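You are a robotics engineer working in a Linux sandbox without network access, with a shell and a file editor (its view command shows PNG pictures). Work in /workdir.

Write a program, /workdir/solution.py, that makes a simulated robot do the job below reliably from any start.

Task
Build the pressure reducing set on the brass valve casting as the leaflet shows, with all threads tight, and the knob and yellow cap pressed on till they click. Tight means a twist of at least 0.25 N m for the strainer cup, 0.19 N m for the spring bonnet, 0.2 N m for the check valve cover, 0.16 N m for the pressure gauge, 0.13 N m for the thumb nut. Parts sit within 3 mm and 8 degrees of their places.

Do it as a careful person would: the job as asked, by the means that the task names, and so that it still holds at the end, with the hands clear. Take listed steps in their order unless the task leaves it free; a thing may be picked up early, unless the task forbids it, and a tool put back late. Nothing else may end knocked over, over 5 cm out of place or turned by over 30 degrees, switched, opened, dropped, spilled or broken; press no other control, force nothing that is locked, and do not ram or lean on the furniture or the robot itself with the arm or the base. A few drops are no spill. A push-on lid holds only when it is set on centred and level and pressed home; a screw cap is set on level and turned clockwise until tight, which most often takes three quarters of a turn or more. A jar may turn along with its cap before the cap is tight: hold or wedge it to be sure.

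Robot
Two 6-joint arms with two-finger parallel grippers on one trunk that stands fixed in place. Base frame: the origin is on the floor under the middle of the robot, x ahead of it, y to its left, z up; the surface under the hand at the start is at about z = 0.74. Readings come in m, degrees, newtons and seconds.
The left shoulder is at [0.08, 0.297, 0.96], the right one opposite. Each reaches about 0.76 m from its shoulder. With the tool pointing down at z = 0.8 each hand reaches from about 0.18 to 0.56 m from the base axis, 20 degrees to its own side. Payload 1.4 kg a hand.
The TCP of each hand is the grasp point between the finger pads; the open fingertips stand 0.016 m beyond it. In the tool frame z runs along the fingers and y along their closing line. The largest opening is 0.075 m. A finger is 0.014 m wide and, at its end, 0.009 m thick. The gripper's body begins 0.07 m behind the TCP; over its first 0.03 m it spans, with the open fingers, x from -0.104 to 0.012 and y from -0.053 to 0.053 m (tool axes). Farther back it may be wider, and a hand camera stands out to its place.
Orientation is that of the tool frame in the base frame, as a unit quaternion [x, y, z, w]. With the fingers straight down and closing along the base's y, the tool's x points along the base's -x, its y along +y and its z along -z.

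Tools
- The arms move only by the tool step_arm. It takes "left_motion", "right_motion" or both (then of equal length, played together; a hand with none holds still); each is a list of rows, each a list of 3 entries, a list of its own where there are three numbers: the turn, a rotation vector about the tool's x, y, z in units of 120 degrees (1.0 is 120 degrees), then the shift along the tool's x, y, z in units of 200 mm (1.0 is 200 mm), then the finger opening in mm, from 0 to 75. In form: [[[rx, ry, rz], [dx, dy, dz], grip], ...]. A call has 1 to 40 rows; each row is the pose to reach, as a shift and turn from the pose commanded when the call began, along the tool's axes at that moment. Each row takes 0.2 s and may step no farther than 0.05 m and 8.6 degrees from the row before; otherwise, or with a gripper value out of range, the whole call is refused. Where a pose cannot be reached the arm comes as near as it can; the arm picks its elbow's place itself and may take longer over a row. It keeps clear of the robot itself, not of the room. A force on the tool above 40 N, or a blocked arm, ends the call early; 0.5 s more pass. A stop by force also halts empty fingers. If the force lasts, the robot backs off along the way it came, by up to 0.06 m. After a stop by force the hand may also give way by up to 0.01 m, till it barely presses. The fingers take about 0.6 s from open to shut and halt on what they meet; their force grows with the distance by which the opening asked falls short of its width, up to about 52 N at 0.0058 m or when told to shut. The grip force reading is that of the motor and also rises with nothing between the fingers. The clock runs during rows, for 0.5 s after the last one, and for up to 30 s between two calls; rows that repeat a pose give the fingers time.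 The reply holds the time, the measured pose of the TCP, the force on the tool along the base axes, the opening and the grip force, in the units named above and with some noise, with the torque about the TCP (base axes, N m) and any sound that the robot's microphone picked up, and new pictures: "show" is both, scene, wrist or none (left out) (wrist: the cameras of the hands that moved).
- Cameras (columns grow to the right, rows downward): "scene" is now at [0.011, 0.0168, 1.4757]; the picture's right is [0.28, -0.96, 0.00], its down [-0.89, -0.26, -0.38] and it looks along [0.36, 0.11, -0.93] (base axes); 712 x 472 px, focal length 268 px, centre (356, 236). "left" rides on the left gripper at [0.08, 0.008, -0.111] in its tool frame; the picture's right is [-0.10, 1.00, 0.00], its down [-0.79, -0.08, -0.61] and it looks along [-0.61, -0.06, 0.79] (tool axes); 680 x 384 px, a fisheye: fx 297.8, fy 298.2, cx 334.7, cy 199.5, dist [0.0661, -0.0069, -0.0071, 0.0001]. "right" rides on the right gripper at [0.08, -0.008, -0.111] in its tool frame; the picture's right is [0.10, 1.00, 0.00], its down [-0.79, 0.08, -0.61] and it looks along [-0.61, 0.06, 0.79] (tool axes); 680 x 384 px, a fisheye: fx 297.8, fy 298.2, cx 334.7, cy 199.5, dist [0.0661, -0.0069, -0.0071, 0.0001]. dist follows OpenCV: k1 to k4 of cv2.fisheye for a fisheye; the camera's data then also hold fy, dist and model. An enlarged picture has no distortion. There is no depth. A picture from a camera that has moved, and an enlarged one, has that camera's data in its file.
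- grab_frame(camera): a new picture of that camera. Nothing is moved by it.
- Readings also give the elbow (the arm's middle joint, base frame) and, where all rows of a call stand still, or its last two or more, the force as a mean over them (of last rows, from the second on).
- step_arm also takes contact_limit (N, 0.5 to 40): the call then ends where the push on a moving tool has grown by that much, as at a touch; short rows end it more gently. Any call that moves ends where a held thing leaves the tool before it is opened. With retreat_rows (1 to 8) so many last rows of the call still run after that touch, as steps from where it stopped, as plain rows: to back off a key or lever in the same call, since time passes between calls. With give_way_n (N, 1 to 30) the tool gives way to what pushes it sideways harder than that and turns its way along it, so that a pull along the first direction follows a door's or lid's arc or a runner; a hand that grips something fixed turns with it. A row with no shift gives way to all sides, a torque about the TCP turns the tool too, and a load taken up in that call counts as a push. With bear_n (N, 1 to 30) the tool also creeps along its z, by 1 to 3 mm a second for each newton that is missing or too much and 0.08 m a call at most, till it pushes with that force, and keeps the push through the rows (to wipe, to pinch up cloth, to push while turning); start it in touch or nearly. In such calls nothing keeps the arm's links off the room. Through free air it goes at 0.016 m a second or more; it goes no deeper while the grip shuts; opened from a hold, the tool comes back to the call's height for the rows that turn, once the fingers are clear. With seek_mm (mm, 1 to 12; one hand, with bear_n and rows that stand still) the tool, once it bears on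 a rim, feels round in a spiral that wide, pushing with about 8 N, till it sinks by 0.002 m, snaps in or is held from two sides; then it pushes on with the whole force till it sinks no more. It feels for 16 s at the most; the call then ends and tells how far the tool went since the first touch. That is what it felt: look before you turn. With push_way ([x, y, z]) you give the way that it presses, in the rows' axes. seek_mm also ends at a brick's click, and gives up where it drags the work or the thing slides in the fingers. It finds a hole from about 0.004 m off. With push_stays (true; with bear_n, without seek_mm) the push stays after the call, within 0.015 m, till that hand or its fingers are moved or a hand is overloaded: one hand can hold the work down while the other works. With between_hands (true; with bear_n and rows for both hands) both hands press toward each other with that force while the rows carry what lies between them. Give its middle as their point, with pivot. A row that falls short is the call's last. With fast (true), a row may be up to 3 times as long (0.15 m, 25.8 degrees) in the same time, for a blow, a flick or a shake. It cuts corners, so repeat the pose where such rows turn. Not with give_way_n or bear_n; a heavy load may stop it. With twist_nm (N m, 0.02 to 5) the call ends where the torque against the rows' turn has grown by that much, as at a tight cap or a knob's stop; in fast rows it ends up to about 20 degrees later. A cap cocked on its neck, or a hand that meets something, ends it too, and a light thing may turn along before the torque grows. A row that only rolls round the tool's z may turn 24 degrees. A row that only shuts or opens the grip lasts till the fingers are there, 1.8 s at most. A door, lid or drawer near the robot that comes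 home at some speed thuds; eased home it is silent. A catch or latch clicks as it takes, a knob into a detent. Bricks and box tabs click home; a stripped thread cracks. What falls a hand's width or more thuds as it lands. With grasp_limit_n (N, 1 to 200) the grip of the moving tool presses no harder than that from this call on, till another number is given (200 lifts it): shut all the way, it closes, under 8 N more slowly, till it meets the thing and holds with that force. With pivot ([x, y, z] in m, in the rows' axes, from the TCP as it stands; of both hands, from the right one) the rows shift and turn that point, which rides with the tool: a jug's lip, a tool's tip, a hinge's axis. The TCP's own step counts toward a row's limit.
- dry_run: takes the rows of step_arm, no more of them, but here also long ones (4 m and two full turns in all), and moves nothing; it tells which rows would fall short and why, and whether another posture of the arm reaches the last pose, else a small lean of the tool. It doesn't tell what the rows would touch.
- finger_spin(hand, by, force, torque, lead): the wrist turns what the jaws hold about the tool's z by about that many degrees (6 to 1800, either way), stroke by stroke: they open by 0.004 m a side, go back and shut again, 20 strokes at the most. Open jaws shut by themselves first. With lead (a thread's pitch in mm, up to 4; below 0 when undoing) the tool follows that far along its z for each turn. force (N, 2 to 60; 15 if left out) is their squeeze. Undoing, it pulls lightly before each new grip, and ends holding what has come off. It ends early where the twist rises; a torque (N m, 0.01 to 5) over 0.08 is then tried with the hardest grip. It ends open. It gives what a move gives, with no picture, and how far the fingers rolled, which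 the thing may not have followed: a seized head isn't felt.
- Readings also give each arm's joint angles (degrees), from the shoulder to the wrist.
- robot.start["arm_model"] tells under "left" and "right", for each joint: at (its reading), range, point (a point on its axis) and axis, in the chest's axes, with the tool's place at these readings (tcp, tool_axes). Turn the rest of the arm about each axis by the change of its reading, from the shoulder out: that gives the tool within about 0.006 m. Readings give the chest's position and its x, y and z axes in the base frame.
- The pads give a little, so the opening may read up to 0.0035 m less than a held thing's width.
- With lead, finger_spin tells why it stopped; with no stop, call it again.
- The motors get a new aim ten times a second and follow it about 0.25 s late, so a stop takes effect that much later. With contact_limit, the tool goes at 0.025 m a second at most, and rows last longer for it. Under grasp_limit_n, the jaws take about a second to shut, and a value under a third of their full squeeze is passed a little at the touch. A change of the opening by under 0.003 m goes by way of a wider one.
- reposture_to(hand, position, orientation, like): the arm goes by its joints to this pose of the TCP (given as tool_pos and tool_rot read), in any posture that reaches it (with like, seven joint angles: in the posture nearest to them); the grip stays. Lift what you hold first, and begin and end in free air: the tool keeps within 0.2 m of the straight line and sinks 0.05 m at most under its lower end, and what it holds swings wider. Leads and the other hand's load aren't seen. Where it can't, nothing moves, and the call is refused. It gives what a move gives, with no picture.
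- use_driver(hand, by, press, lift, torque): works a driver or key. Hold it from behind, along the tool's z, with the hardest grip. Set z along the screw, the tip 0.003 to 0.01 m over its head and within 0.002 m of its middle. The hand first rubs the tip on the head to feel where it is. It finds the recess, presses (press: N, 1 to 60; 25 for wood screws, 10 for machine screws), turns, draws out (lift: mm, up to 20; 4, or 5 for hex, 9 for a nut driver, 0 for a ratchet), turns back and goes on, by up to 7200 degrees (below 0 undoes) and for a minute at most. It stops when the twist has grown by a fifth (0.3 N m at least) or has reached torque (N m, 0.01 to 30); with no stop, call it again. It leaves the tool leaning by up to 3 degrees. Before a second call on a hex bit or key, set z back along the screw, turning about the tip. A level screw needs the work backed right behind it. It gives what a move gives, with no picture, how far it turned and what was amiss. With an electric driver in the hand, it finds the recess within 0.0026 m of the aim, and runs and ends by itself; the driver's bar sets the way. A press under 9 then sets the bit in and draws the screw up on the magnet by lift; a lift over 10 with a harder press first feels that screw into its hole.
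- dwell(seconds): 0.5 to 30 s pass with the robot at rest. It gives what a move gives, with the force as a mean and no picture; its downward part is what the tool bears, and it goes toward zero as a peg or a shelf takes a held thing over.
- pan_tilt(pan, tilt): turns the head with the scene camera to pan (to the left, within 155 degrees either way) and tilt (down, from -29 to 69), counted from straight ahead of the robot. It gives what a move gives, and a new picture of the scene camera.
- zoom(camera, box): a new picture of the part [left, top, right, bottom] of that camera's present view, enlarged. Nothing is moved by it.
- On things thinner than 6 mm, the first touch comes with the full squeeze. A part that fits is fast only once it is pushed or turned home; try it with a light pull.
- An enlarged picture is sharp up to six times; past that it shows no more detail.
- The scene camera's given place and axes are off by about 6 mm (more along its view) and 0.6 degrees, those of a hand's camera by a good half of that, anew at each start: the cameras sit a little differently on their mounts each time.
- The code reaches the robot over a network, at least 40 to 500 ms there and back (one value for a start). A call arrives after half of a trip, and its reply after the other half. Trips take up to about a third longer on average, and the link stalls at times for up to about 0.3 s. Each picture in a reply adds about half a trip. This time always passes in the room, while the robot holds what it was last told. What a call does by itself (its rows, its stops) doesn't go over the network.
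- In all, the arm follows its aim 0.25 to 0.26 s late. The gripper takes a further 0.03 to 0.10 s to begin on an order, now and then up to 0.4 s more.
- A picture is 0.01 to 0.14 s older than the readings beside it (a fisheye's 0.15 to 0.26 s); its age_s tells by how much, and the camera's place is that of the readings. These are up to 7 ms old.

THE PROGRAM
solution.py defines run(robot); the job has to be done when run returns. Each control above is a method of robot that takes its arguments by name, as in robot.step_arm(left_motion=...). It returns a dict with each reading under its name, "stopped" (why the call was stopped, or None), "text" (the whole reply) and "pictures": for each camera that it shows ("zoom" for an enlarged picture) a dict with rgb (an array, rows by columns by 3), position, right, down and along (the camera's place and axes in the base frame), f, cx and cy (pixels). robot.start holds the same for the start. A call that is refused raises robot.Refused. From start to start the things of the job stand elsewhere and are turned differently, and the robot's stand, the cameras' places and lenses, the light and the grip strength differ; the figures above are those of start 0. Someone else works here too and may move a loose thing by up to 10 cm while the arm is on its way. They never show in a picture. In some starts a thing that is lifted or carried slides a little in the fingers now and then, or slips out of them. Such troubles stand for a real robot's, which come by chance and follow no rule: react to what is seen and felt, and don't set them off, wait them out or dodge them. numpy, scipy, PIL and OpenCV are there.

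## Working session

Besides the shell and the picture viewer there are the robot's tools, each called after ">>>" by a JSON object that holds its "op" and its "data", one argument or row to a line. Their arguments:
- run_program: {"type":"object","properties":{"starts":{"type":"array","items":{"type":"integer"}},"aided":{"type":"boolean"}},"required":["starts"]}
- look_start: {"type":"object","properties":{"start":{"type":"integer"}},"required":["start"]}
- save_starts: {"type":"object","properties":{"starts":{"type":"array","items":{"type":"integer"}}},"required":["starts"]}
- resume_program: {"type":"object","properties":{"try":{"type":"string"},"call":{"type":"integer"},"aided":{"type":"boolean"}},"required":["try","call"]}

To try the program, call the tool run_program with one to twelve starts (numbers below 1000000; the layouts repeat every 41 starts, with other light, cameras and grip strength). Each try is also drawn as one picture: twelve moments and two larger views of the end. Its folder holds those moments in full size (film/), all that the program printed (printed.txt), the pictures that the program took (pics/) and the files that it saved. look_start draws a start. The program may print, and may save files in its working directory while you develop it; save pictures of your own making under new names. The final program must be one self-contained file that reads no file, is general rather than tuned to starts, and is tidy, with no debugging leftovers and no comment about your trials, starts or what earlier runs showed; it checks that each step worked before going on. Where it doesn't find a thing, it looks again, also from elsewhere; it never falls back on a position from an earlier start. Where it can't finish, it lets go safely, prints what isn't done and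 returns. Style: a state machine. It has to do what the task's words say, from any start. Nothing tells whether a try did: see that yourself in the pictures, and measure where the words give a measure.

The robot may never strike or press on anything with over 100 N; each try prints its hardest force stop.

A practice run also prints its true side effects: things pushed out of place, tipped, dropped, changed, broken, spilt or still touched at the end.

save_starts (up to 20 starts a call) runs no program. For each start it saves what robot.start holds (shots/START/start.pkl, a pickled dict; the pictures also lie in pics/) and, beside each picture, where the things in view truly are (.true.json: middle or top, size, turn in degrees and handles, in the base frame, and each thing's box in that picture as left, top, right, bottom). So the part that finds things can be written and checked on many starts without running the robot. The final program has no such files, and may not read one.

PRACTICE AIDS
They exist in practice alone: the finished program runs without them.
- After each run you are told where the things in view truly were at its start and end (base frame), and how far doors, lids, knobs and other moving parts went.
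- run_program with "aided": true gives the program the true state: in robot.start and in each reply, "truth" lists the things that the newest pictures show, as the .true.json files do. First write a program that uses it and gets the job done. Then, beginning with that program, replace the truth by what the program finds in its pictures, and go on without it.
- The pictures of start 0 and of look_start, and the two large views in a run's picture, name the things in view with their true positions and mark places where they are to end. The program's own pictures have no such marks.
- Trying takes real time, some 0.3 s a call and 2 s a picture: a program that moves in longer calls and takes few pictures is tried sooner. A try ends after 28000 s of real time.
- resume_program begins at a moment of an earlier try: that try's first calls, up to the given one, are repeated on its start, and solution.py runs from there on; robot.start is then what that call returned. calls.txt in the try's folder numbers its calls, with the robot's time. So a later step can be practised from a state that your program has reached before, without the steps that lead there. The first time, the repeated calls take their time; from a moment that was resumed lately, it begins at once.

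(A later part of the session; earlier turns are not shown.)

```bash
cd /workdir; cat src/d_shapes.py src/e_kit.py
```

```text
# ---------------------------------------------------------------- shapes

class Lathe:
    """A body of revolution about z.

    Its profile's corners are listed anticlockwise as (radius, height) in mm; a third entry gives
    the colour from that corner on.
    """

    CELL, MARGIN = 0.5 * MM, 30 * MM

    def __init__(self, corners):
        self.colours = []
        for corner in corners:
            self.colours.append(corner[2] if len(corner) > 2 else self.colours[-1])
        self.starts = np.array([corner[:2] for corner in corners]) * MM
        self.ends = np.roll(self.starts, -1, 0)
        self.normals = unit((self.ends - self.starts)[:, ::-1] * [1, -1])
        self.faces = np.flatnonzero(self.starts[:, 0] + self.ends[:, 0] > 0)

    @cached_property
    def field(self):
        radius, height = self.starts.max(0) + self.MARGIN
        grid = np.stack(np.meshgrid(np.arange(0, radius, self.CELL) + 1e-7,
                                    np.arange(-self.MARGIN, height, self.CELL) + 1e-7), -1)
        nearest, inside = np.inf, False
        for a, b in zip(self.starts[self.faces], self.ends[self.faces]):
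            along = np.clip((grid - a) @ (b - a) / np.sum((b - a) ** 2), 0, 1)
            nearest = np.minimum(nearest, norm(grid - a - along[..., None] * (b - a)))
            share = (grid[..., 1] - a[1]) / (b[1] - a[1] + 1e-15)
            inside = inside ^ ((share >= 0) & (share < 1) & (a[0] + share * (b[0] - a[0]) > grid[..., 0]))
        return np.minimum(np.where(inside, -nearest, nearest) - self.MARGIN, 0).astype(np.float32)

    def distance(self, points):
        cells = np.stack([np.hypot(points[..., 0], points[..., 1]), points[..., 2] + self.MARGIN], -1)
        return sample(self.field, cells / self.CELL) + self.MARGIN

    @staticmethod
    def swept(corner, angles):
        r, h, angles = np.broadcast_arrays(corner[..., 0], corner[..., 1], angles)
        return np.stack([r * np.cos(angles), r * np.sin(angles), h], -1)

    def edges(self, eye, spacing):
        points, tangents = [], []
        for k in self.faces:
            a, b, normal = self.starts[k], self.ends[k], self.normals[k]
            if a[0] > 0:
                angles = np.linspace(0, 2 * np.pi, max(8, int(2 * np.pi * a[0] / spacing)), endpoint=False)
                ring = self.swept(a, angles + k)
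                seen = np.any([np.sum(self.swept(n, angles + k) * (eye - ring), 1) > 0
                               for n in (normal, self.normals[k - 1])], 0)
                points.append(ring[seen])
                tangents.append(cross(UP, ring[seen]) / a[0])
            count = int(norm(b - a) / spacing)
            if count and normal[0] > 0.1:
                cosine = (a[0] - normal[1] * (eye[2] - a[1]) / normal[0]) / (norm(eye[:2]) + 1e-9)
                line = a + (b - a) * (np.arange(count)[:, None] + 0.5) / count
                for angle in (azimuth(eye) + np.array([-1, 1]) * np.arccos(cosine) if abs(cosine) < 1 else ()):
                    points.append(self.swept(line, angle))
                    tangents.append(np.tile(self.swept(unit(b - a), angle), (count, 1)))
        return np.concatenate(points), np.concatenate(tangents)

    def skin(self, spacing):
        points, normals, colours = [], [], []
        for k in self.faces:
            a, b = self.starts[k], self.ends[k]
            count = int(np.pi * (a[0] + b[0]) * norm(b - a) / spacing ** 2 + 0.5)
            share, angles = (np.arange(count) + 0.5) / max(count, 1), np.arange(count) * 2.399963
            if abs(b[0] - a[0]) > 1e-6:
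                share = (np.sqrt(a[0] ** 2 + share * (b[0] ** 2 - a[0] ** 2)) - a[0]) / (b[0] - a[0])
            points.append(self.swept(a + share[:, None] * (b - a), angles))
            normals.append(self.swept(self.normals[k], angles))
            colours += [self.colours[k]] * count
        return np.concatenate(points), np.concatenate(normals), np.array(colours, int)


class Block:
    """A box between two corners, given in mm."""

    def __init__(self, low, high, colour):
        self.middle, self.half = (np.add(high, low) / 2 * MM, np.subtract(high, low) / 2 * MM)
        self.colour = colour

    def distance(self, points):
        beyond = np.abs(points - self.middle) - self.half
        return norm(np.maximum(beyond, 0)) + np.minimum(beyond.max(-1), 0)

    def steps(self, axis, spacing):
        count = max(1, int(2 * self.half[axis] / spacing))
        return ((np.arange(count) + 0.5) / count * 2 - 1)[:, None] * self.half[axis] * np.eye(3)[axis]

    def edges(self, eye, spacing):
        points, tangents = [], []
        for axis, *signs in itertools.product(range(3), (-1, 1), (-1, 1)):
            corner = np.insert(signs, axis, 0)
            if np.any(corner * (eye - self.middle) > self.half):
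                points.append(self.middle + corner * self.half + self.steps(axis, spacing))
                tangents.append(np.tile(np.eye(3)[axis], (len(points[-1]), 1)))
        return np.concatenate(points), np.concatenate(tangents)

    def skin(self, spacing):
        points, normals = [], []
        for axis, sign in itertools.product(range(3), (-1, 1)):
            normal = sign * np.eye(3)[axis]
            face = self.steps(axis - 1, spacing)[:, None] + self.steps(axis - 2, spacing)
            points.append(self.middle + normal * self.half + face.reshape(-1, 3))
            normals.append(np.tile(normal, (len(points[-1]), 1)))
        points = np.concatenate(points)
        return points, np.concatenate(normals), np.full(len(points), self.colour)


class Hull:
    """A convex solid, given by its corners in mm; it only hides things."""

    def __init__(self, corners):
        self.corners = np.array(corners, float) * MM
        planes = []
        for a, b, c in itertools.combinations(self.corners, 3):
            for normal in unit(cross(b - a, c - a) * [[1e6], [-1e6]]):
                if norm(normal) > 0.9 and np.max((self.corners - a) @ normal) < 1e-7:
                    planes.append([*normal, -normal @ a])
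        self.planes = np.unique(np.round(planes, 5), axis=0)

    def distance(self, points):
        return np.max(points @ self.planes[:, :3].T + self.planes[:, 3], -1)


class Group:
    """Shapes joined rigidly; each piece is a shape, or a shape with its place and turn."""

    def __init__(self, *pieces):
        self.pieces = [Solid(*piece) if isinstance(piece, tuple) else Solid(piece) for piece in pieces]

    def distance(self, points):
        return np.min([piece.distance(points) for piece in self.pieces], 0)

    def edges(self, eye, spacing):
        return tuple(map(np.concatenate, zip(*[piece.all_edges(eye, spacing) for piece in self.pieces])))

    def skin(self, spacing):
        return tuple(map(np.concatenate, zip(*[piece.skin(spacing) for piece in self.pieces])))


@lru_cache(maxsize=None)
def skin_of(shape, spacing):
    points, normals, colours = shape.skin(spacing)
    outside = shape.distance(points) > -0.2 * MM
    return points[outside], normals[outside], colours[outside]


@lru_cache(maxsize=None)
def ball_of(shape):
    points = shape.corners if isinstance(shape, Hull) else skin_of(shape, 3 * MM)[0]
    middle = (points.min(0) + points.max(0)) / 2
    return middle, norm(points - middle).max() + 2 * MM


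class Solid:
    """A shape at a pose."""

    def __init__(self, shape, p=(0, 0, 0), R=np.eye(3)):
        self.shape, self.p, self.R = shape, np.array(p, float), R

    @property
    def axis(self):
        return self.R[:, 2]

    @property
    def middle(self):
        return self.at(ball_of(self.shape)[0])

    @property
    def size(self):
        return ball_of(self.shape)[1]

    def pieces(self):
        if not isinstance(self.shape, Group):
            return [self]
        return [piece.carried(self.p, self.R) for piece in self.shape.pieces]

    def at(self, local):
        return self.p + np.asarray(local) @ self.R.T

    def local(self, points):
        return (points - self.p) @ self.R

    def carried(self, p, R):
        """The solid after it was given relative to a frame, and that frame is at this pose."""
        return Solid(self.shape, p + R @ self.p, R @ self.R)

    def turned(self, pivot, R):
        return Solid(self.shape, pivot + R @ (self.p - pivot), R @ self.R)

    def relative(self, p, R):
        return Solid(self.shape, R.T @ (self.p - p), R.T @ self.R)

    def distance(self, points):
        return self.shape.distance(self.local(points))

    def all_edges(self, eye, spacing):
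        points, tangents = self.shape.edges(self.local(eye), spacing)
        return self.at(points), tangents @ self.R.T

    def skin(self, spacing):
        points, normals, colours = skin_of(self.shape, spacing)
        return self.at(points), normals @ self.R.T, colours

    def hides(self, points, eye, margin=-0.15 * MM):
        """Which of the points lie behind this solid."""
        rays, middle, size = unit(eye - points), self.middle, self.size + max(margin, 0)
        along = np.sum((middle - points) * rays, 1)
        half = np.sqrt(np.maximum(size ** 2 - norm(middle - points) ** 2 + along ** 2, 0))
        near = (half > 0) & (along + half > 0)
        hidden = np.zeros(len(points), bool)
        if near.any():
            first, last = np.maximum(along - half, 0)[near], (along + half)[near]
            depths = first[:, None] + (last - first)[:, None] * np.linspace(0.1, 1, 24) ** 1.7
            hidden[near] = self.distance(points[near, None] + depths[..., None] * rays[near, None]).min(1) < margin
        return hidden

    def edges(self, eye, spacing, others=()):
        """The edges that can be seen from the eye, and their tangents."""
        points, tangents = self.all_edges(eye, spacing)
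        seen = ~self.hides(points, eye) & (self.distance(points) > -0.2 * MM)
        for other in others:
            seen[seen] = ~other.hides(points[seen], eye, 0.5 * MM)
        return points[seen], tangents[seen]


def refine(solid, views, shift, turn, reaches, others=(), frame=np.eye(3)):
    """Fits a solid's pose to the pictures' edges.

    shift and turn tell how far the pose may be off, along and about the frame's axes.
    Gives the solid, and the share of its edges that were met.
    """
    middle = solid.middle

    def posed(x):
        R = rot(frame @ x[3:])
        return Solid(solid.shape, middle + frame @ x[:3] + R @ (solid.p - middle), R @ solid.R)

    def model(x):
        now, entries = posed(x), []
        for view in views:
            points, tangents = now.edges(view.p, max(1.2 * MM, now.size / 50), others)
            entries.append((lambda x, view=view, local=now.local(points): (view, posed(x).at(local)),
                            tangents, None))
        return entries

    sigma = np.maximum(np.r_[np.broadcast_to(shift, 3), np.broadcast_to(turn, 3)], 1e-6)
    x, share, _ = fit_edges(model, np.zeros(6), sigma, np.array(reaches) * MM)
    return posed(x), share


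# ---------------------------------------------------------------- the kit

MAT, WOOD, BRASS, BLACK, WHITE, GREY, STEEL, BLUE, GREEN, YELLOW, ORANGE, RED, CLEAR = range(13)
ALONG_X = rot([0, np.pi / 2, 0])


def ring(inner, outer, height, colour):
    return Lathe([(inner, 0, colour), (outer, 0), (outer, height), (inner, height)])


SHAPES = {
    "cup seal": ring(18, 21.5, 3.6, BLACK),
    "strainer mesh": Lathe([(9.3, 0, WHITE), (11.6, 0), (11.6, 5.3, GREY), (11.6, 54.7, WHITE), (11.6, 60),
                            (9.3, 60, BLACK)]),
    "strainer cup": Lathe([(18, 0, BLACK), (21.6, 0), (21.6, 14), (19.3, 14, CLEAR), (19.3, 55), (16.5, 61), (0, 61),
                           (0, 57), (15.5, 57), (15.5, 14, BLACK), (18, 14)]),
    "reducer cartridge": Lathe([(0, 0, BLUE), (11, 0), (11, 16), (6, 16, BRASS), (6, 31.7), (4.8, 33), (0, 33)]),
    "diaphragm": Lathe([(6.4, 0, BLACK), (18, 0), (18, 3), (10, 3, STEEL), (10, 12.3), (9, 13.2), (6.4, 13.2)]),
    "slip ring": ring(14.6, 17.9, 10, WHITE),
    "coil spring": ring(10.2, 13.2, 40, GREEN),
    "spring plate": Lathe([(0, 0, BRASS), (9.2, 0), (9.2, 6), (13.6, 6), (13.6, 9), (6, 9), (6, 18), (5, 19), (0, 19)]),
    "spring bonnet": Lathe([(22.5, 0, BLACK), (25.3, 0), (25.3, 16.7), (23.5, 18.8), (18.3, 18.8), (18.3, 60.4),
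                            (17, 62), (8, 62, BRASS), (8, 71.7), (6.8, 73), (0, 73), (0, 58, BLACK), (14.5, 58),
                            (14.5, 14), (22.5, 14)]),
    "setting knob": Lathe([(8.3, 0, GREEN), (17, 0), (17, 15.9), (15, 18), (0, 18), (0, 10), (8.3, 10)]),
    "fibre washer": ring(13.3, 16.5, 3.2, ORANGE),
    "check valve": Lathe([(0, 0, WHITE), (10, 0), (10, 22), (7, 22, GREY), (7, 35.4), (0, 35.4)]),
    "check valve cover": Lathe([(13.5, 0, BRASS), (16.5, 0), (16.5, 11.4), (15.5, 12.5), (10.9, 12.5), (10.9, 21),
                                (12.6, 21), (12.6, 26), (11.9, 27.4), (0, 27.4), (0, 23), (8, 23), (8, 10),
                                (13.5, 10)]),
    "pressure gauge": Lathe([(0, 0, BRASS), (6.6, 0), (6.6, 14), (9.6, 14), (9.6, 23, BLACK), (18.5, 23), (20.3, 24.2),
                             (20.3, 41), (18.4, 42, WHITE), (0, 42)]),
    "test point cap": Lathe([(5.2, 0, YELLOW), (8.1, 0), (8.1, 15.5), (7, 17), (0, 17), (0, 11), (5.2, 11)]),
    "thumb nut": Lathe([(3.5, 0, BRASS), (6, 0), (6, 4.8), (9.4, 4.8), (9.4, 13.8), (3.5, 13.8)]),
    "stop lever": Group(Block((-8.9, -7.4, 0), (-4.85, 7.4, 8), STEEL), Block((4.85, -7.4, 0), (8.9, 7.4, 8), STEEL),
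                        Block((-4.85, -7.4, 0), (4.85, -3.5, 8), STEEL), Block((-4.85, 3.5, 0), (4.85, 7.4, 8), STEEL),
                        Block((8.9, -7.4, 4.5), (24, 7.4, 8), STEEL), Block((24, -8.3, 2), (55.5, 8.3, 11.5), RED)),
}

PORTS = {"stem": -113, "strainer": -57, "reducer": 3, "check": 57, "test": 88, "gauge": 122}


def port(name, *profile):
    return Lathe([(0, 14, BRASS), *profile]), (PORTS[name] * MM, 0, 0)


CASTING = Group(
    port("stem", (17, 14), (19.5, 25), (10, 39), (10, 47.3), (3, 47.3), (3, 64.3), (1.9, 65.4), (0, 65.4)),
    port("strainer", (19, 14), (22, 30), (22, 42.2), (17.4, 42.2), (17.4, 54.5), (16.5, 55.5), (13.8, 55.5),
         (12.5, 54.2), (12.5, 37), (0, 37)),
    port("reducer", (21, 14), (24, 30), (24, 53.6), (21.4, 53.6), (21.4, 64.3), (20.6, 65.2), (19.2, 65.2),
         (18.4, 64.2), (18.4, 53.4), (12.8, 53.4), (11.8, 52.4), (11.8, 37), (0, 37)),
    port("check", (14, 14), (16.3, 30), (16.3, 50), (12.9, 50), (12.9, 60.7), (12.1, 61.5), (11.4, 61.5), (10.3, 60.4),
         (10.3, 37), (0, 37)),
    port("test", (8.4, 14), (8.4, 45), (4.6, 45), (4.6, 54.2), (3.6, 55.4), (0, 55.4)),
    port("gauge", (10.4, 14), (10.4, 51.5), (8.1, 51.5), (6.8, 50.4), (6.8, 37), (0, 37)),
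    (Lathe([(0, 0, BRASS), (12.8, 0), (12.8, 13), (19.3, 13), (19.3, 25), (16.3, 25), (16.3, 299), (19.3, 299),
            (19.3, 311), (12.8, 311), (12.8, 324), (0, 324)]), (-0.161, 0, 0.0215), ALONG_X),
    *[Block((s - 10.3, -36, 0), (s + 10.3, 36, 6), BRASS) for s in (-57, 97)],
    Block((-117.4, -3.1, 47), (-108.6, 3.1, 55), BRASS), Block((-147, -4.3, 38), (-140, 4.3, 49), BRASS))


class Kind:
    """What is known of a part; heights are in mm above the casting's feet.

    seat: where its foot ends up. mouth: where its foot can first catch on something.
    start: where its foot is when it is let go, or when turning or pressing begins.
    tip: how far above its foot the fingertips hold it for fitting. fix: how it is made fast.
    """

    def __init__(self, name, port, seat, start, mouth, tip, fix=None, torque=0.0, pitch=1.5, either_way=False):
        self.name, self.shape, self.port = name, SHAPES[name], PORTS[port] * MM
        self.seat, self.start, self.mouth, self.tip = seat * MM, start * MM, mouth * MM, tip * MM
        self.fix, self.torque, self.pitch, self.either_way = fix, torque, pitch * MM, either_way
        self.round = isinstance(self.shape, Lathe)

    @cached_property
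    def points(self):
        return skin_of(self.shape, 1.5 * MM)[0]

    @cached_property
    def colours(self):
        return skin_of(self.shape, 1.5 * MM)[2]

    @cached_property
    def height(self):
        return self.points[:, 2].max()

    @cached_property
    def diameter(self):
        return 2 * self.points[:, 1].max()


KINDS = {kind.name: kind for kind in (
    Kind("cup seal", "strainer", 42, 43, 55.5, 0, either_way=True),
    Kind("strainer mesh", "strainer", 37, 38, 55.5, 38, either_way=True),
    Kind("strainer cup", "strainer", 46, 50.5, 55.5, 36, "screw", 0.25),
    Kind("reducer cartridge", "reducer", 37, 41, 53.5, 25),
    Kind("diaphragm", "reducer", 53, 60, 70, 6.5),
    Kind("slip ring", "reducer", 57, 60.5, 65, 5.5, either_way=True),
    Kind("coil spring", "reducer", 57, 58, 68, 22, either_way=True),
    Kind("spring plate", "reducer", 91, 91.5, 97, 10.5),
    Kind("spring bonnet", "reducer", 53, 57.7, 65, 40, "screw", 0.19),
    Kind("setting knob", "reducer", 115, 118, 126, 3, "click"),
    Kind("fibre washer", "check", 49, 50.5, 61.5, 0, either_way=True),
    Kind("check valve", "check", 37, 40, 61.5, 26),
    Kind("check valve cover", "check", 53, 57.3, 61.5, 4, "screw", 0.2),
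    Kind("test point cap", "test", 44, 47, 55.4, 8, "click"),
    Kind("pressure gauge", "gauge", 40, 44, 51.5, 27, "screw", 0.16),
    Kind("stop lever", "stem", 48, 49, 65.6, 1),
    Kind("thumb nut", "stem", 56, 62, 65.6, 6, "screw", 0.13, pitch=1.0))}


def peg(x, y, radius, height):
    return Solid(Lathe([(0, 0, WOOD), (radius, 0), (radius, height), (0, height)]), (x * MM, y * MM, 0))


PEGS = [peg(100, 140, 12, 10), peg(-38, 140, 19, 13), peg(-38, 70, 14, 10), peg(-38, -70, 14, 13),
        peg(30, 70, 14, 11), peg(100, -140, 11, 13),
        Solid(Block((-116, 14, 0), (-88, 26, 10), WOOD)), Solid(Block((-116, 62, 0), (-88, 69, 10), WOOD))]
SOCKETS = {name: Solid(SHAPES[name], np.array(place) * MM, rot_z(np.pi / 2)) for name, place in (
    ("strainer mesh", (100, 140, 10)), ("cup seal", (-38, 140, 10)), ("diaphragm", (-38, 70, 10)),
    ("fibre washer", (-38, -70, 10)), ("stop lever", (-102, 20, 6)))}
LEAFLET = Hull([(x, y, z) for x, z in ((-4, 0), (-4, 6), (120, 275), (170, 275), (170, 0)) for y in (-218, 218)])
```

```bash
cd /workdir; cat src/f_hand.py src/g_plan.py
```

```text
# ---------------------------------------------------------------- the gripper

FINGERTIP = 16.5 * MM
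FINGER_OUTLINE = np.array([[(5.4, 6.5, -3.2), (5.4, 3.3, 14.8)], [(5.4, 0, 14.8), (-5.0, 0, 14.8)],
                           [(-5.0, 0, 14.8), (-23.2, 0.5, -3.2)]]) * MM


def finger(side):
    """One finger in the tool frame, with its pad on the plane y = 0."""
    levels = [(15.5, -5.2, 3.4), (-5, -25, 7), (-36, -56, 22), (-50, -92, 28), (-62, -92, 28)]
    return Group(*[Hull([(x, side * y, z) for z, back, thick in pair for x in (5.6, back) for y in (0, thick)])
                   for pair in zip(levels, levels[1:])])


FINGERS = {side: finger(side) for side in (-1, 1)}
PALM = Hull(list(itertools.product((-107, 15), (-56, 56), (-102, -60))))


def fingers_at(p, R, width):
    """The fingers' pieces for a tool pose and an opening in mm."""
    return [Solid(piece.shape, p + R[:, 1] * side * width * MM / 2, R)
            for side, group in FINGERS.items() for piece in group.pieces]


def find_mount(view, width):
    """The camera's true place in the tool frame, from a picture of the open fingers in that frame."""
    share = np.linspace(0.12, 0.88, 14)[:, None]
    line = np.concatenate([a + share * (b - a) for a, b in FINGER_OUTLINE]) + [0, width * MM / 2, 0]
    along = np.repeat(unit(FINGER_OUTLINE[:, 1] - FINGER_OUTLINE[:, 0]), len(share), 0)
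    image, pixels = tone(view, 2.0), []
    shifts = np.stack(np.meshgrid(*[np.arange(-70, 71, 2)] * 2), -1).reshape(-1, 1, 2)
    for mirror in ([1, 1, 1], [1, -1, 1]):
        guess = view.project(line * mirror)
        normals = 2 * unit(view.project((line + 1e-4 * along) * mirror) - guess)[:, ::-1] * [1, -1]
        contrast = norm(sample(image, guess + shifts + normals) - sample(image, guess + shifts - normals))
        pixels.append(guess + shifts[np.minimum(contrast, 1.2).mean(1).argmax()])
    points, tangents = (np.r_[v, v * [1, -1, 1]] for v in (line, along))
    p = gauss_newton(lambda p: (view.posed(p, view.R).project(points) - np.concatenate(pixels)).ravel(),
                     view.p, np.full(3, 1e-5))[0]
    p, met, _ = fit_edges(lambda _: [(lambda p: (view.posed(p, view.R), points), tangents, None)],
                          p, [4 * MM] * 3, np.array([1, 0.6, 0.4]) * MM)
    return p if met > 0.6 and norm(p - view.p) < 14 * MM else None


# ---------------------------------------------------------------- room for the gripper

FINGER_BULK = np.array([(-62, -94, 30), (-50, -94, 30), (-36, -58, 23), (-5, -26, 9), (16.5, -5.4, 5)])


def box_outline(low, high, spacing):
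    return Block(low, high, BLACK).skin(spacing * MM)[0]


HAND_BULK = np.concatenate([box_outline((-107, -56, -102), (15, 56, -60), 7),
                            box_outline((-80, -36, -180), (-8, 36, -102), 9),
                            box_outline((15, -26, -140), (100, 26, -103), 8)])


@lru_cache(maxsize=64)
def gripper_cloud(shut, opened):
    """Points in the tool frame that cover the gripper while it shuts; the openings are in mm."""
    points = []
    for z in np.r_[16.5:-8:-2.5, -10:-62:-6]:
        back, thick = (np.interp(z, FINGER_BULK[:, 0], FINGER_BULK[:, k]) for k in (1, 2))
        spacing, inner, outer = 3 if z > -8 else 7, shut / 2, opened / 2 + thick
        xs, ys = (np.linspace(a, b, int((b - a) / spacing) + 2) for a, b in ((back, 5.6), (inner, outer)))
        points += [(x, side * y, z) for x in xs for y in ys for side in (-1, 1)
                   if z > 16 or x in (back, 5.6) or y in (inner, outer)]
    return np.r_[np.array(points) * MM, HAND_BULK]


def placed(cloud, p, R):
    """A cloud of points at each of several poses."""
    return p[..., None, :] + cloud @ np.swapaxes(R, -1, -2)


def cells_of(points):
    cells = np.rint((points[..., :2] - MAP_ORIGIN) / MM).astype(np.int32)
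    return np.clip(cells[..., 0], 0, MAP_SHAPE[0] - 1), np.clip(cells[..., 1], 0, MAP_SHAPE[1] - 1)


class Terrain:
    """The heights of everything on the bench; the gripper always comes from above."""

    MARGINS = np.array([1.5, 3, 6, 10]) * MM

    def __init__(self, floor, solids):
        self.floor, self.things, self.levels = floor, np.zeros(MAP_SHAPE, np.float32), {}
        for solid in solids:
            points = solid.skin(1.5 * MM)[0]
            np.maximum.at(self.things, cells_of(points), points[:, 2].astype(np.float32))

    def overlap(self, points, margin):
        """How far each cloud of points would have to rise to keep a margin from things."""
        if margin not in self.levels:
            reach = int(margin / MM + 0.6)
            level = np.maximum(self.floor, self.things + np.float32(0.7 * margin))
            level = cv2.dilate(level, np.ones((2 * round(0.42 * reach) + 1,) * 2, np.uint8))
            self.levels[margin] = cv2.dilate(level, cv2.getStructuringElement(cv2.MORPH_CROSS, (3, 3)),
                                             iterations=reach - round(0.42 * reach))
        return np.max(self.levels[margin][cells_of(points)] - points[..., 2], -1)

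    def crowding(self, points):
        """The cost of a cloud's nearness to things; endless where it would touch them."""
        cost = np.inf
        for margin, lower in zip(self.MARGINS, (6, 2.5, 0.6, 0)):
            if self.overlap(points, margin) > 0.6 * MM:
                break
            cost = lower
        return cost


def best_first(nodes, limit=40.0):
    """Yields options by rising cost from (cost, node) pairs.

    A node that can be called is only worked out when its turn comes; it gives more such pairs,
    whose costs add to its own.
    """
    heap, count, spent = [], itertools.count(), 0.0
    while True:
        for cost, node in nodes:
            if spent + cost < limit:
                heapq.heappush(heap, (spent + cost, next(count), node))
        if not heap:
            return
        spent, _, node = heapq.heappop(heap)
        nodes = node() if callable(node) else ()
        if not callable(node):
            node.cost = spent
            yield node


LEAN_LIMITS = (-48 * DEG, 36 * DEG)


def tool_turn(yaw, lean=0.0):
    """The tool pointing down; a lean below zero lowers its camera side."""
    return rot_z(yaw) @ rot([0, lean, 0]) @ DOWN


def pad_contact(kind, lean, point, depth):
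    """The width at which the pads meet a part, and the length along which they touch it.

    The point of the part lies between the pads at this depth from the fingertips.
    """
    local = (kind.points - point) @ tool_turn(0, lean) + UP * (FINGERTIP - depth)
    back = np.interp(local[:, 2] / MM, FINGER_BULK[:, 0], FINGER_BULK[:, 1]) * MM
    between = kind.points[(local[:, 2] < FINGERTIP) & (local[:, 0] < 5.4 * MM) & (local[:, 0] > back)]
    if not len(between):
        return 0.0, 0.0
    half = np.abs(between[:, 1]).max()
    touched = between[np.abs(between[:, 1]) > half - 0.3 * MM]
    if kind.round:
        touched = touched[np.abs(touched[:, 0]) < 2 * MM]
    return 2 * half, np.ptp(touched[:, 2]) if len(touched) else 0.0


@lru_cache(maxsize=None)
def pinches(kind, lean, final):
    """Ways to hold a part with the tool leaning against its axis: (cost, point, depth, width)."""
    if not kind.round:
        options = [(np.array([x, 0, 5]) * MM, 4 * MM, cost) for x, cost in ((30, 0), (0, 9 if final else 1))]
    elif final:
        options = [(UP * (kind.tip + 2 * MM), 2 * MM, 0)]
    else:
        options = [(UP * h, depth, abs(h - kind.height / 2) / (20 * MM))
                   for h in np.arange(2 * MM, kind.height, 2 * MM) for depth in np.array([2, 5, 9]) * MM]
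    found = []
    for point, depth, cost in options:
        width, length = pad_contact(kind, lean, point, depth)
        if final or length > 1.5 * MM:
            found.append((cost + 3 * np.exp(-length / (5 * MM)) * (not final) + 0.5 * (depth < 3 * MM),
                          point, depth, width))
    kept = []
    for option in sorted(found, key=lambda option: option[0]):
        if all(norm(option[1] - other[1]) > min(5 * MM, kind.height / 3) or option[2] != other[2] for other in kept):
            kept.append(option)
    return kept[:7]


def fitting_holds(kind):
    """A part in the tool's frame as it is held for fitting, either way round, and the fingers' width."""
    _, point, depth, width = pinches(kind, 0.0, True)[0]
    return [Solid(kind.shape).relative(point + UP * (FINGERTIP - depth), tool_turn(yaw))
            for yaw in (0, np.pi)], round(width / MM)


class Stance:
    """A hand's pose in taking or leaving a part, with the openings in mm."""

    def __init__(self, arm, p, R, width, opening, lean=0.0):
        self.arm, self.p, self.R, self.width, self.opening, self.lean = arm, p, R, width, opening, lean
        self.cost = 0.0


def strain(arm, p, R):
    """The cost of poses near the end of an arm's reach, or with the wrist rolled far."""
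    q = inverse(arm.hand, p, R) - arm.model.x[:6]
    room = joint_room(q)
    return np.where(room > 0.7 * DEG, 3 * np.exp(-np.abs(room) / (4 * DEG)) + 0.3 * np.abs(q[..., 5]), np.inf)


def blocked_view(terrain, arm, p, R, target):
    """Whether something stands between the hand's camera and a point."""
    eye = p + R @ arm.mount_p
    sight = target + (eye - target)[..., None, :] * np.linspace(0.1, 0.9, 24)[:, None]
    return terrain.overlap(sight, 6 * MM) > 0


class GraspSearch:
    """The ways to take one part where it lies."""

    def __init__(self, kind, part, terrain):
        self.kind, self.part, self.terrain = kind, part, terrain
        self.own = Terrain(np.float32(0), [part])

    def at_lean(self, arms, lean, final=False):
        """Grasps with the tool at this lean against the part's axis."""
        R = self.part.R @ np.array([tool_turn(turn, lean) for turn in
                                    np.arange(0, 360, 7.5 if self.kind.round else 180) * DEG])
        pitch = np.arctan2(R[:, 2, 0], -R[:, 2, 2])
        sound = (np.abs(R[:, 2, 1]) < 0.3) & (pitch > LEAN_LIMITS[0] - 3 * DEG) & (pitch < LEAN_LIMITS[1] + 3 * DEG)
        R, tilt = R[sound], np.abs(pitch[sound]) / (30 * DEG) + 5 * np.abs(R[sound, 2, 1])
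        for cost, point, depth, width in pinches(self.kind, lean, final) if sound.any() else ():
            p = self.part.at(point) - R[:, :, 2] * (FINGERTIP - depth)
            for arm in arms:
                costs = cost + tilt + strain(arm, p, R)
                costs += 2 * blocked_view(self.terrain, arm, p + UP * 0.04, R, self.part.middle + UP * 5 * MM)
                for k in np.flatnonzero(np.isfinite(costs)):
                    yield costs[k], partial(self.openings, arm, p[k], R[k], round(width / MM), lean)

    def openings(self, arm, p, R, width, lean):
        for opening in {min(w, 74) for w in (width + 8, width + 16, round(self.kind.diameter / MM) + 14)}:
            cost = self.terrain.crowding(placed(gripper_cloud(width, opening), p, R))
            if np.isfinite(cost):
                cost += self.own.crowding(placed(gripper_cloud(opening, opening), p, R)) / 2
                yield cost + opening * 1e-3, Stance(arm, p, R, width, opening, lean)


def rest_pitch(lean, quarters):
    """The tool's pitch for putting down a part held at this lean, and how far the part must then tip.

    The part is to rest so many quarter turns from upright.
    """
    wishes = wrap(lean + np.array([-1, 1]) * quarters * np.pi / 2)
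    pitches = np.clip(wishes, *LEAN_LIMITS)
    best = np.argmin(np.abs(wishes - pitches) + 0.01 * np.abs(pitches))
    return pitches[best], abs(wishes[best] - pitches[best])


def places(arm, held, width, quarters, terrain, spots, afterwards=lambda p, R: 0):
    """The ways to put down what a hand holds; afterwards gives the cost of the part's resting poses."""
    pitch = rest_pitch(np.arctan2(held.axis[0], -held.axis[2]), quarters)[0]
    R = np.array([tool_turn(yaw, pitch) for yaw in np.arange(0, 360, 15) * DEG])
    cloud = np.r_[gripper_cloud(round(width), min(round(width) + 12, 75)), held.skin(3 * MM)[0]]

    def crowding(p, R):
        yield 2 * terrain.crowding(placed(cloud, p, R)), Stance(arm, p, R, width, min(width + 12, OPEN))

    for cost, spot in spots[arm.hand]:
        p = spot - (R @ held.middle) * [1, 1, 0] - UP * np.min(cloud @ R[0, 2])
        for k, total in enumerate(cost + strain(arm, p, R) + afterwards(p + R @ held.p, R @ held.R)):
            yield total, partial(crowding, p[k], R[k])
```

```bash
cd /workdir; sed -n 128,185p src/b_bench.py; cat src/h_rig.py
```

```text
class MatMap:
    """The mat's mottling, by which a hand camera tells where it truly is."""

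    def __init__(self, tiles):
        self.grid = plane_grid(MAP_ORIGIN, MAP_SHAPE, MM, TABLE_Z)
        self.texture = np.zeros(MAP_SHAPE, np.float32)
        self.weight = np.zeros(MAP_SHAPE, np.float32)
        for view in tiles:
            self.add(view)

    def add(self, view):
        corners = view.on_plane(view.size * np.array([[0, 0], [0, 1], [1, 0], [1, 1]]), TABLE_Z)
        part = self.window(corners.min(0), corners.max(0))
        if min(self.weight[part].shape) < 10:
            return
        texture, seen = mat_texture(view, self.grid[part])
        del view.cache["mottle"]
        weight = np.minimum(cv2.distanceTransform(seen.astype(np.uint8), cv2.DIST_L2, 3), 20)
        weight = np.maximum(weight - 2, 0)
        total = self.weight[part] + weight
        self.texture[part] = (self.texture[part] * self.weight[part] + texture * weight) / (total + 1e-6)
        self.weight[part] = total

    @staticmethod
    def window(low, high):
        first, last = (np.clip((p[:2] - MAP_ORIGIN) / MM, 0, MAP_SHAPE).astype(int) for p in (low, high))
        return slice(first[0], last[0]), slice(first[1], last[1])

    def match(self, view, search, half=16):
        """Patches of the mat: where the view's pose puts them, and where they are."""
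        middle = view.on_plane([340, 130], TABLE_Z)
        span = np.clip(1.3 * (view.p[2] - TABLE_Z), 0.2, 0.32)
        part = self.window(middle - span, middle + span)
        grid = self.grid[part]
        if min(grid.shape[:2]) < 50:
            return np.zeros((2, 0, 3))
        texture, seen = mat_texture(view, grid)
        seen = shrink(seen, 5).astype(np.float32)
        texture *= seen
        full = cv2.blur(seen, (2 * half + 1,) * 2) > 0.7
        pitch = int(np.clip(np.sqrt(full.sum() / (60 if search > 10 else 160)), 9, 40))
        pairs, wide = [], half + search
        for i, j in np.argwhere(full[half:-half:pitch, half:-half:pitch]) * pitch + half:
            a, b = i + part[0].start, j + part[1].start
            if min(a, b) < wide or a + wide >= MAP_SHAPE[0] or b + wide >= MAP_SHAPE[1]:
                continue
            score = cv2.matchTemplate(self.texture[a - wide:a + wide + 1, b - wide:b + wide + 1],
                                      texture[i - half:i + half + 1, j - half:j + half + 1],
                                      cv2.TM_CCOEFF_NORMED)
            _, top, _, (x, y) = cv2.minMaxLoc(score)
            if top < 0.5 or not (0 < x < 2 * search and 0 < y < 2 * search):
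                continue
            dx, dy = (0.5 * (lo - hi) / (lo - 2 * top + hi - 1e-9)
                      for lo, hi in (score[y, x - 1:x + 2:2], score[y - 1:y + 2:2, x]))
            pairs.append((grid[i, j], grid[i, j] + MM * np.array([y + dy - search, x + dx - search, 0])))
        return np.array(pairs, float).reshape(-1, 2, 3).transpose(1, 0, 2)


# ---------------------------------------------------------------- cameras and arms together

HOME = {"left": np.array([0.30, 0.36, 0.97]), "right": np.array([0.30, -0.38, 0.97])}
HEAD_POSES = ((0, 62), (-6, 58), (6, 66))


class Rig:
    """The robot with its cameras, calibrated against the bench."""

    def __init__(self, robot):
        self.robot = robot
        self.arms = {hand: Arm(robot, hand) for hand in SIDE}
        self.head_poses = itertools.cycle(HEAD_POSES)
        self.head = self.rise = self.tilt = self.board = self.mat = None

    def swing(self, hand, p, R):
        """A quick move high above the bench."""
        arm = self.arms[hand]
        arm.play_path([arm.solve(p, R)], fast=True)

    def zoom(self, camera, wide, point, half):
        centre = np.clip(wide.project(point), half, wide.size - half)
        reply = self.robot.zoom(camera=camera, box=np.r_[centre - half, centre + half].tolist())
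        return View(reply["pictures"]["zoom"])

    def head_views(self):
        """The head camera's picture and enlarged tiles of it, taken with both arms out of the way."""
        for hand, side in SIDE.items():
            self.swing(hand, np.array([0.1, 0.6 * side, 1.0]), tool_turn(60 * DEG * side))
        if not self.board:
            self.head = dict(zip(("pan", "tilt"), next(self.head_poses)))
        wide = View(self.robot.pan_tilt(**self.head)["pictures"]["scene"])
        tiles = [self.zoom("scene", wide, np.array([x, y, 0.76]), wide.size / 12)
                 for x in (0.25, 0.43, 0.62) for y in (0.40, 0.14, -0.12, -0.38)]
        for hand in SIDE:
            self.swing(hand, HOME[hand], tool_turn(0))
        if not self.board:
            self.board, self.rise, self.tilt = fit_board(tiles)
        wide, *tiles = (view.posed(view.p + UP * self.rise, self.tilt @ view.R) for view in (wide, *tiles))
        self.mat = self.mat or MatMap(tiles)
        return wide, tiles

    def hand_view(self, hand, searches=(5, 3)):
        """A wide picture from a hand; tells too whether it refined what is known of that hand's pose."""
        arm = self.arms[hand]
        arm.rest()
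        raw = View(self.robot.grab_frame(camera=hand)["pictures"][hand])
        guess = arm.place_camera(raw)
        located = self.mat.locate(guess, searches)
        if located:
            arm.learn(guess, *located)
        return arm.place_camera(raw), bool(located)

    def hand_zoom(self, hand, point, half):
        """An enlarged picture round a point."""
        arm = self.arms[hand]
        arm.rest()
        p, R = arm.pose
        wide = arm.camera.posed(p + R @ arm.mount_p, R @ arm.mount_R)
        return arm.place_camera(self.zoom(hand, wide, point, np.clip(half * wide.scale(point), 57, 190)))

    def find_fingers(self, hand):
        arm = self.arms[hand]
        p, R = arm.pose
        view = self.hand_zoom(hand, p + R[:, 2] * 5 * MM, 0.062)
        mount = find_mount(view.posed(arm.mount_p, R.T @ view.R), arm.width)
        if mount is not None:
            arm.mount_p = mount
        return mount is not None

    def calibrate(self, hand):
        """Finds where the hand's camera sits, and where the hand truly is, from pictures of fingers and mat."""
        side, found, fingers = SIDE[hand], 0, False
        stops = ((0.38, 0.40, 0.96, 0, 0), (0.36, 0.36, 0.95, 70, 0), (0.38, 0.30, 0.95, -70, 0),
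                 (0.44, 0.30, 0.96, 0, -25), (0.33, 0.08, 0.95, -40, 0), (0.33, 0.44, 0.96, 30, -10),
                 (0.40, 0.20, 0.95, 30, 0), (0.36, 0.42, 0.95, -35, 0))
        for count, (x, y, z, yaw, pitch) in enumerate(stops):
            if count >= 5 and found >= 3 and fingers:
                break
            self.swing(hand, np.array([x, y * side, z]), tool_turn(yaw * side * DEG, pitch * DEG))
            fingers = fingers or self.find_fingers(hand)
            found += self.hand_view(hand, (36, 8, 3) if found < 3 else (14, 5, 3))[1]
        self.swing(hand, HOME[hand], tool_turn(0))
        if not (found and fingers):
            raise Trouble(f"the {hand} hand's camera could not be calibrated")
```

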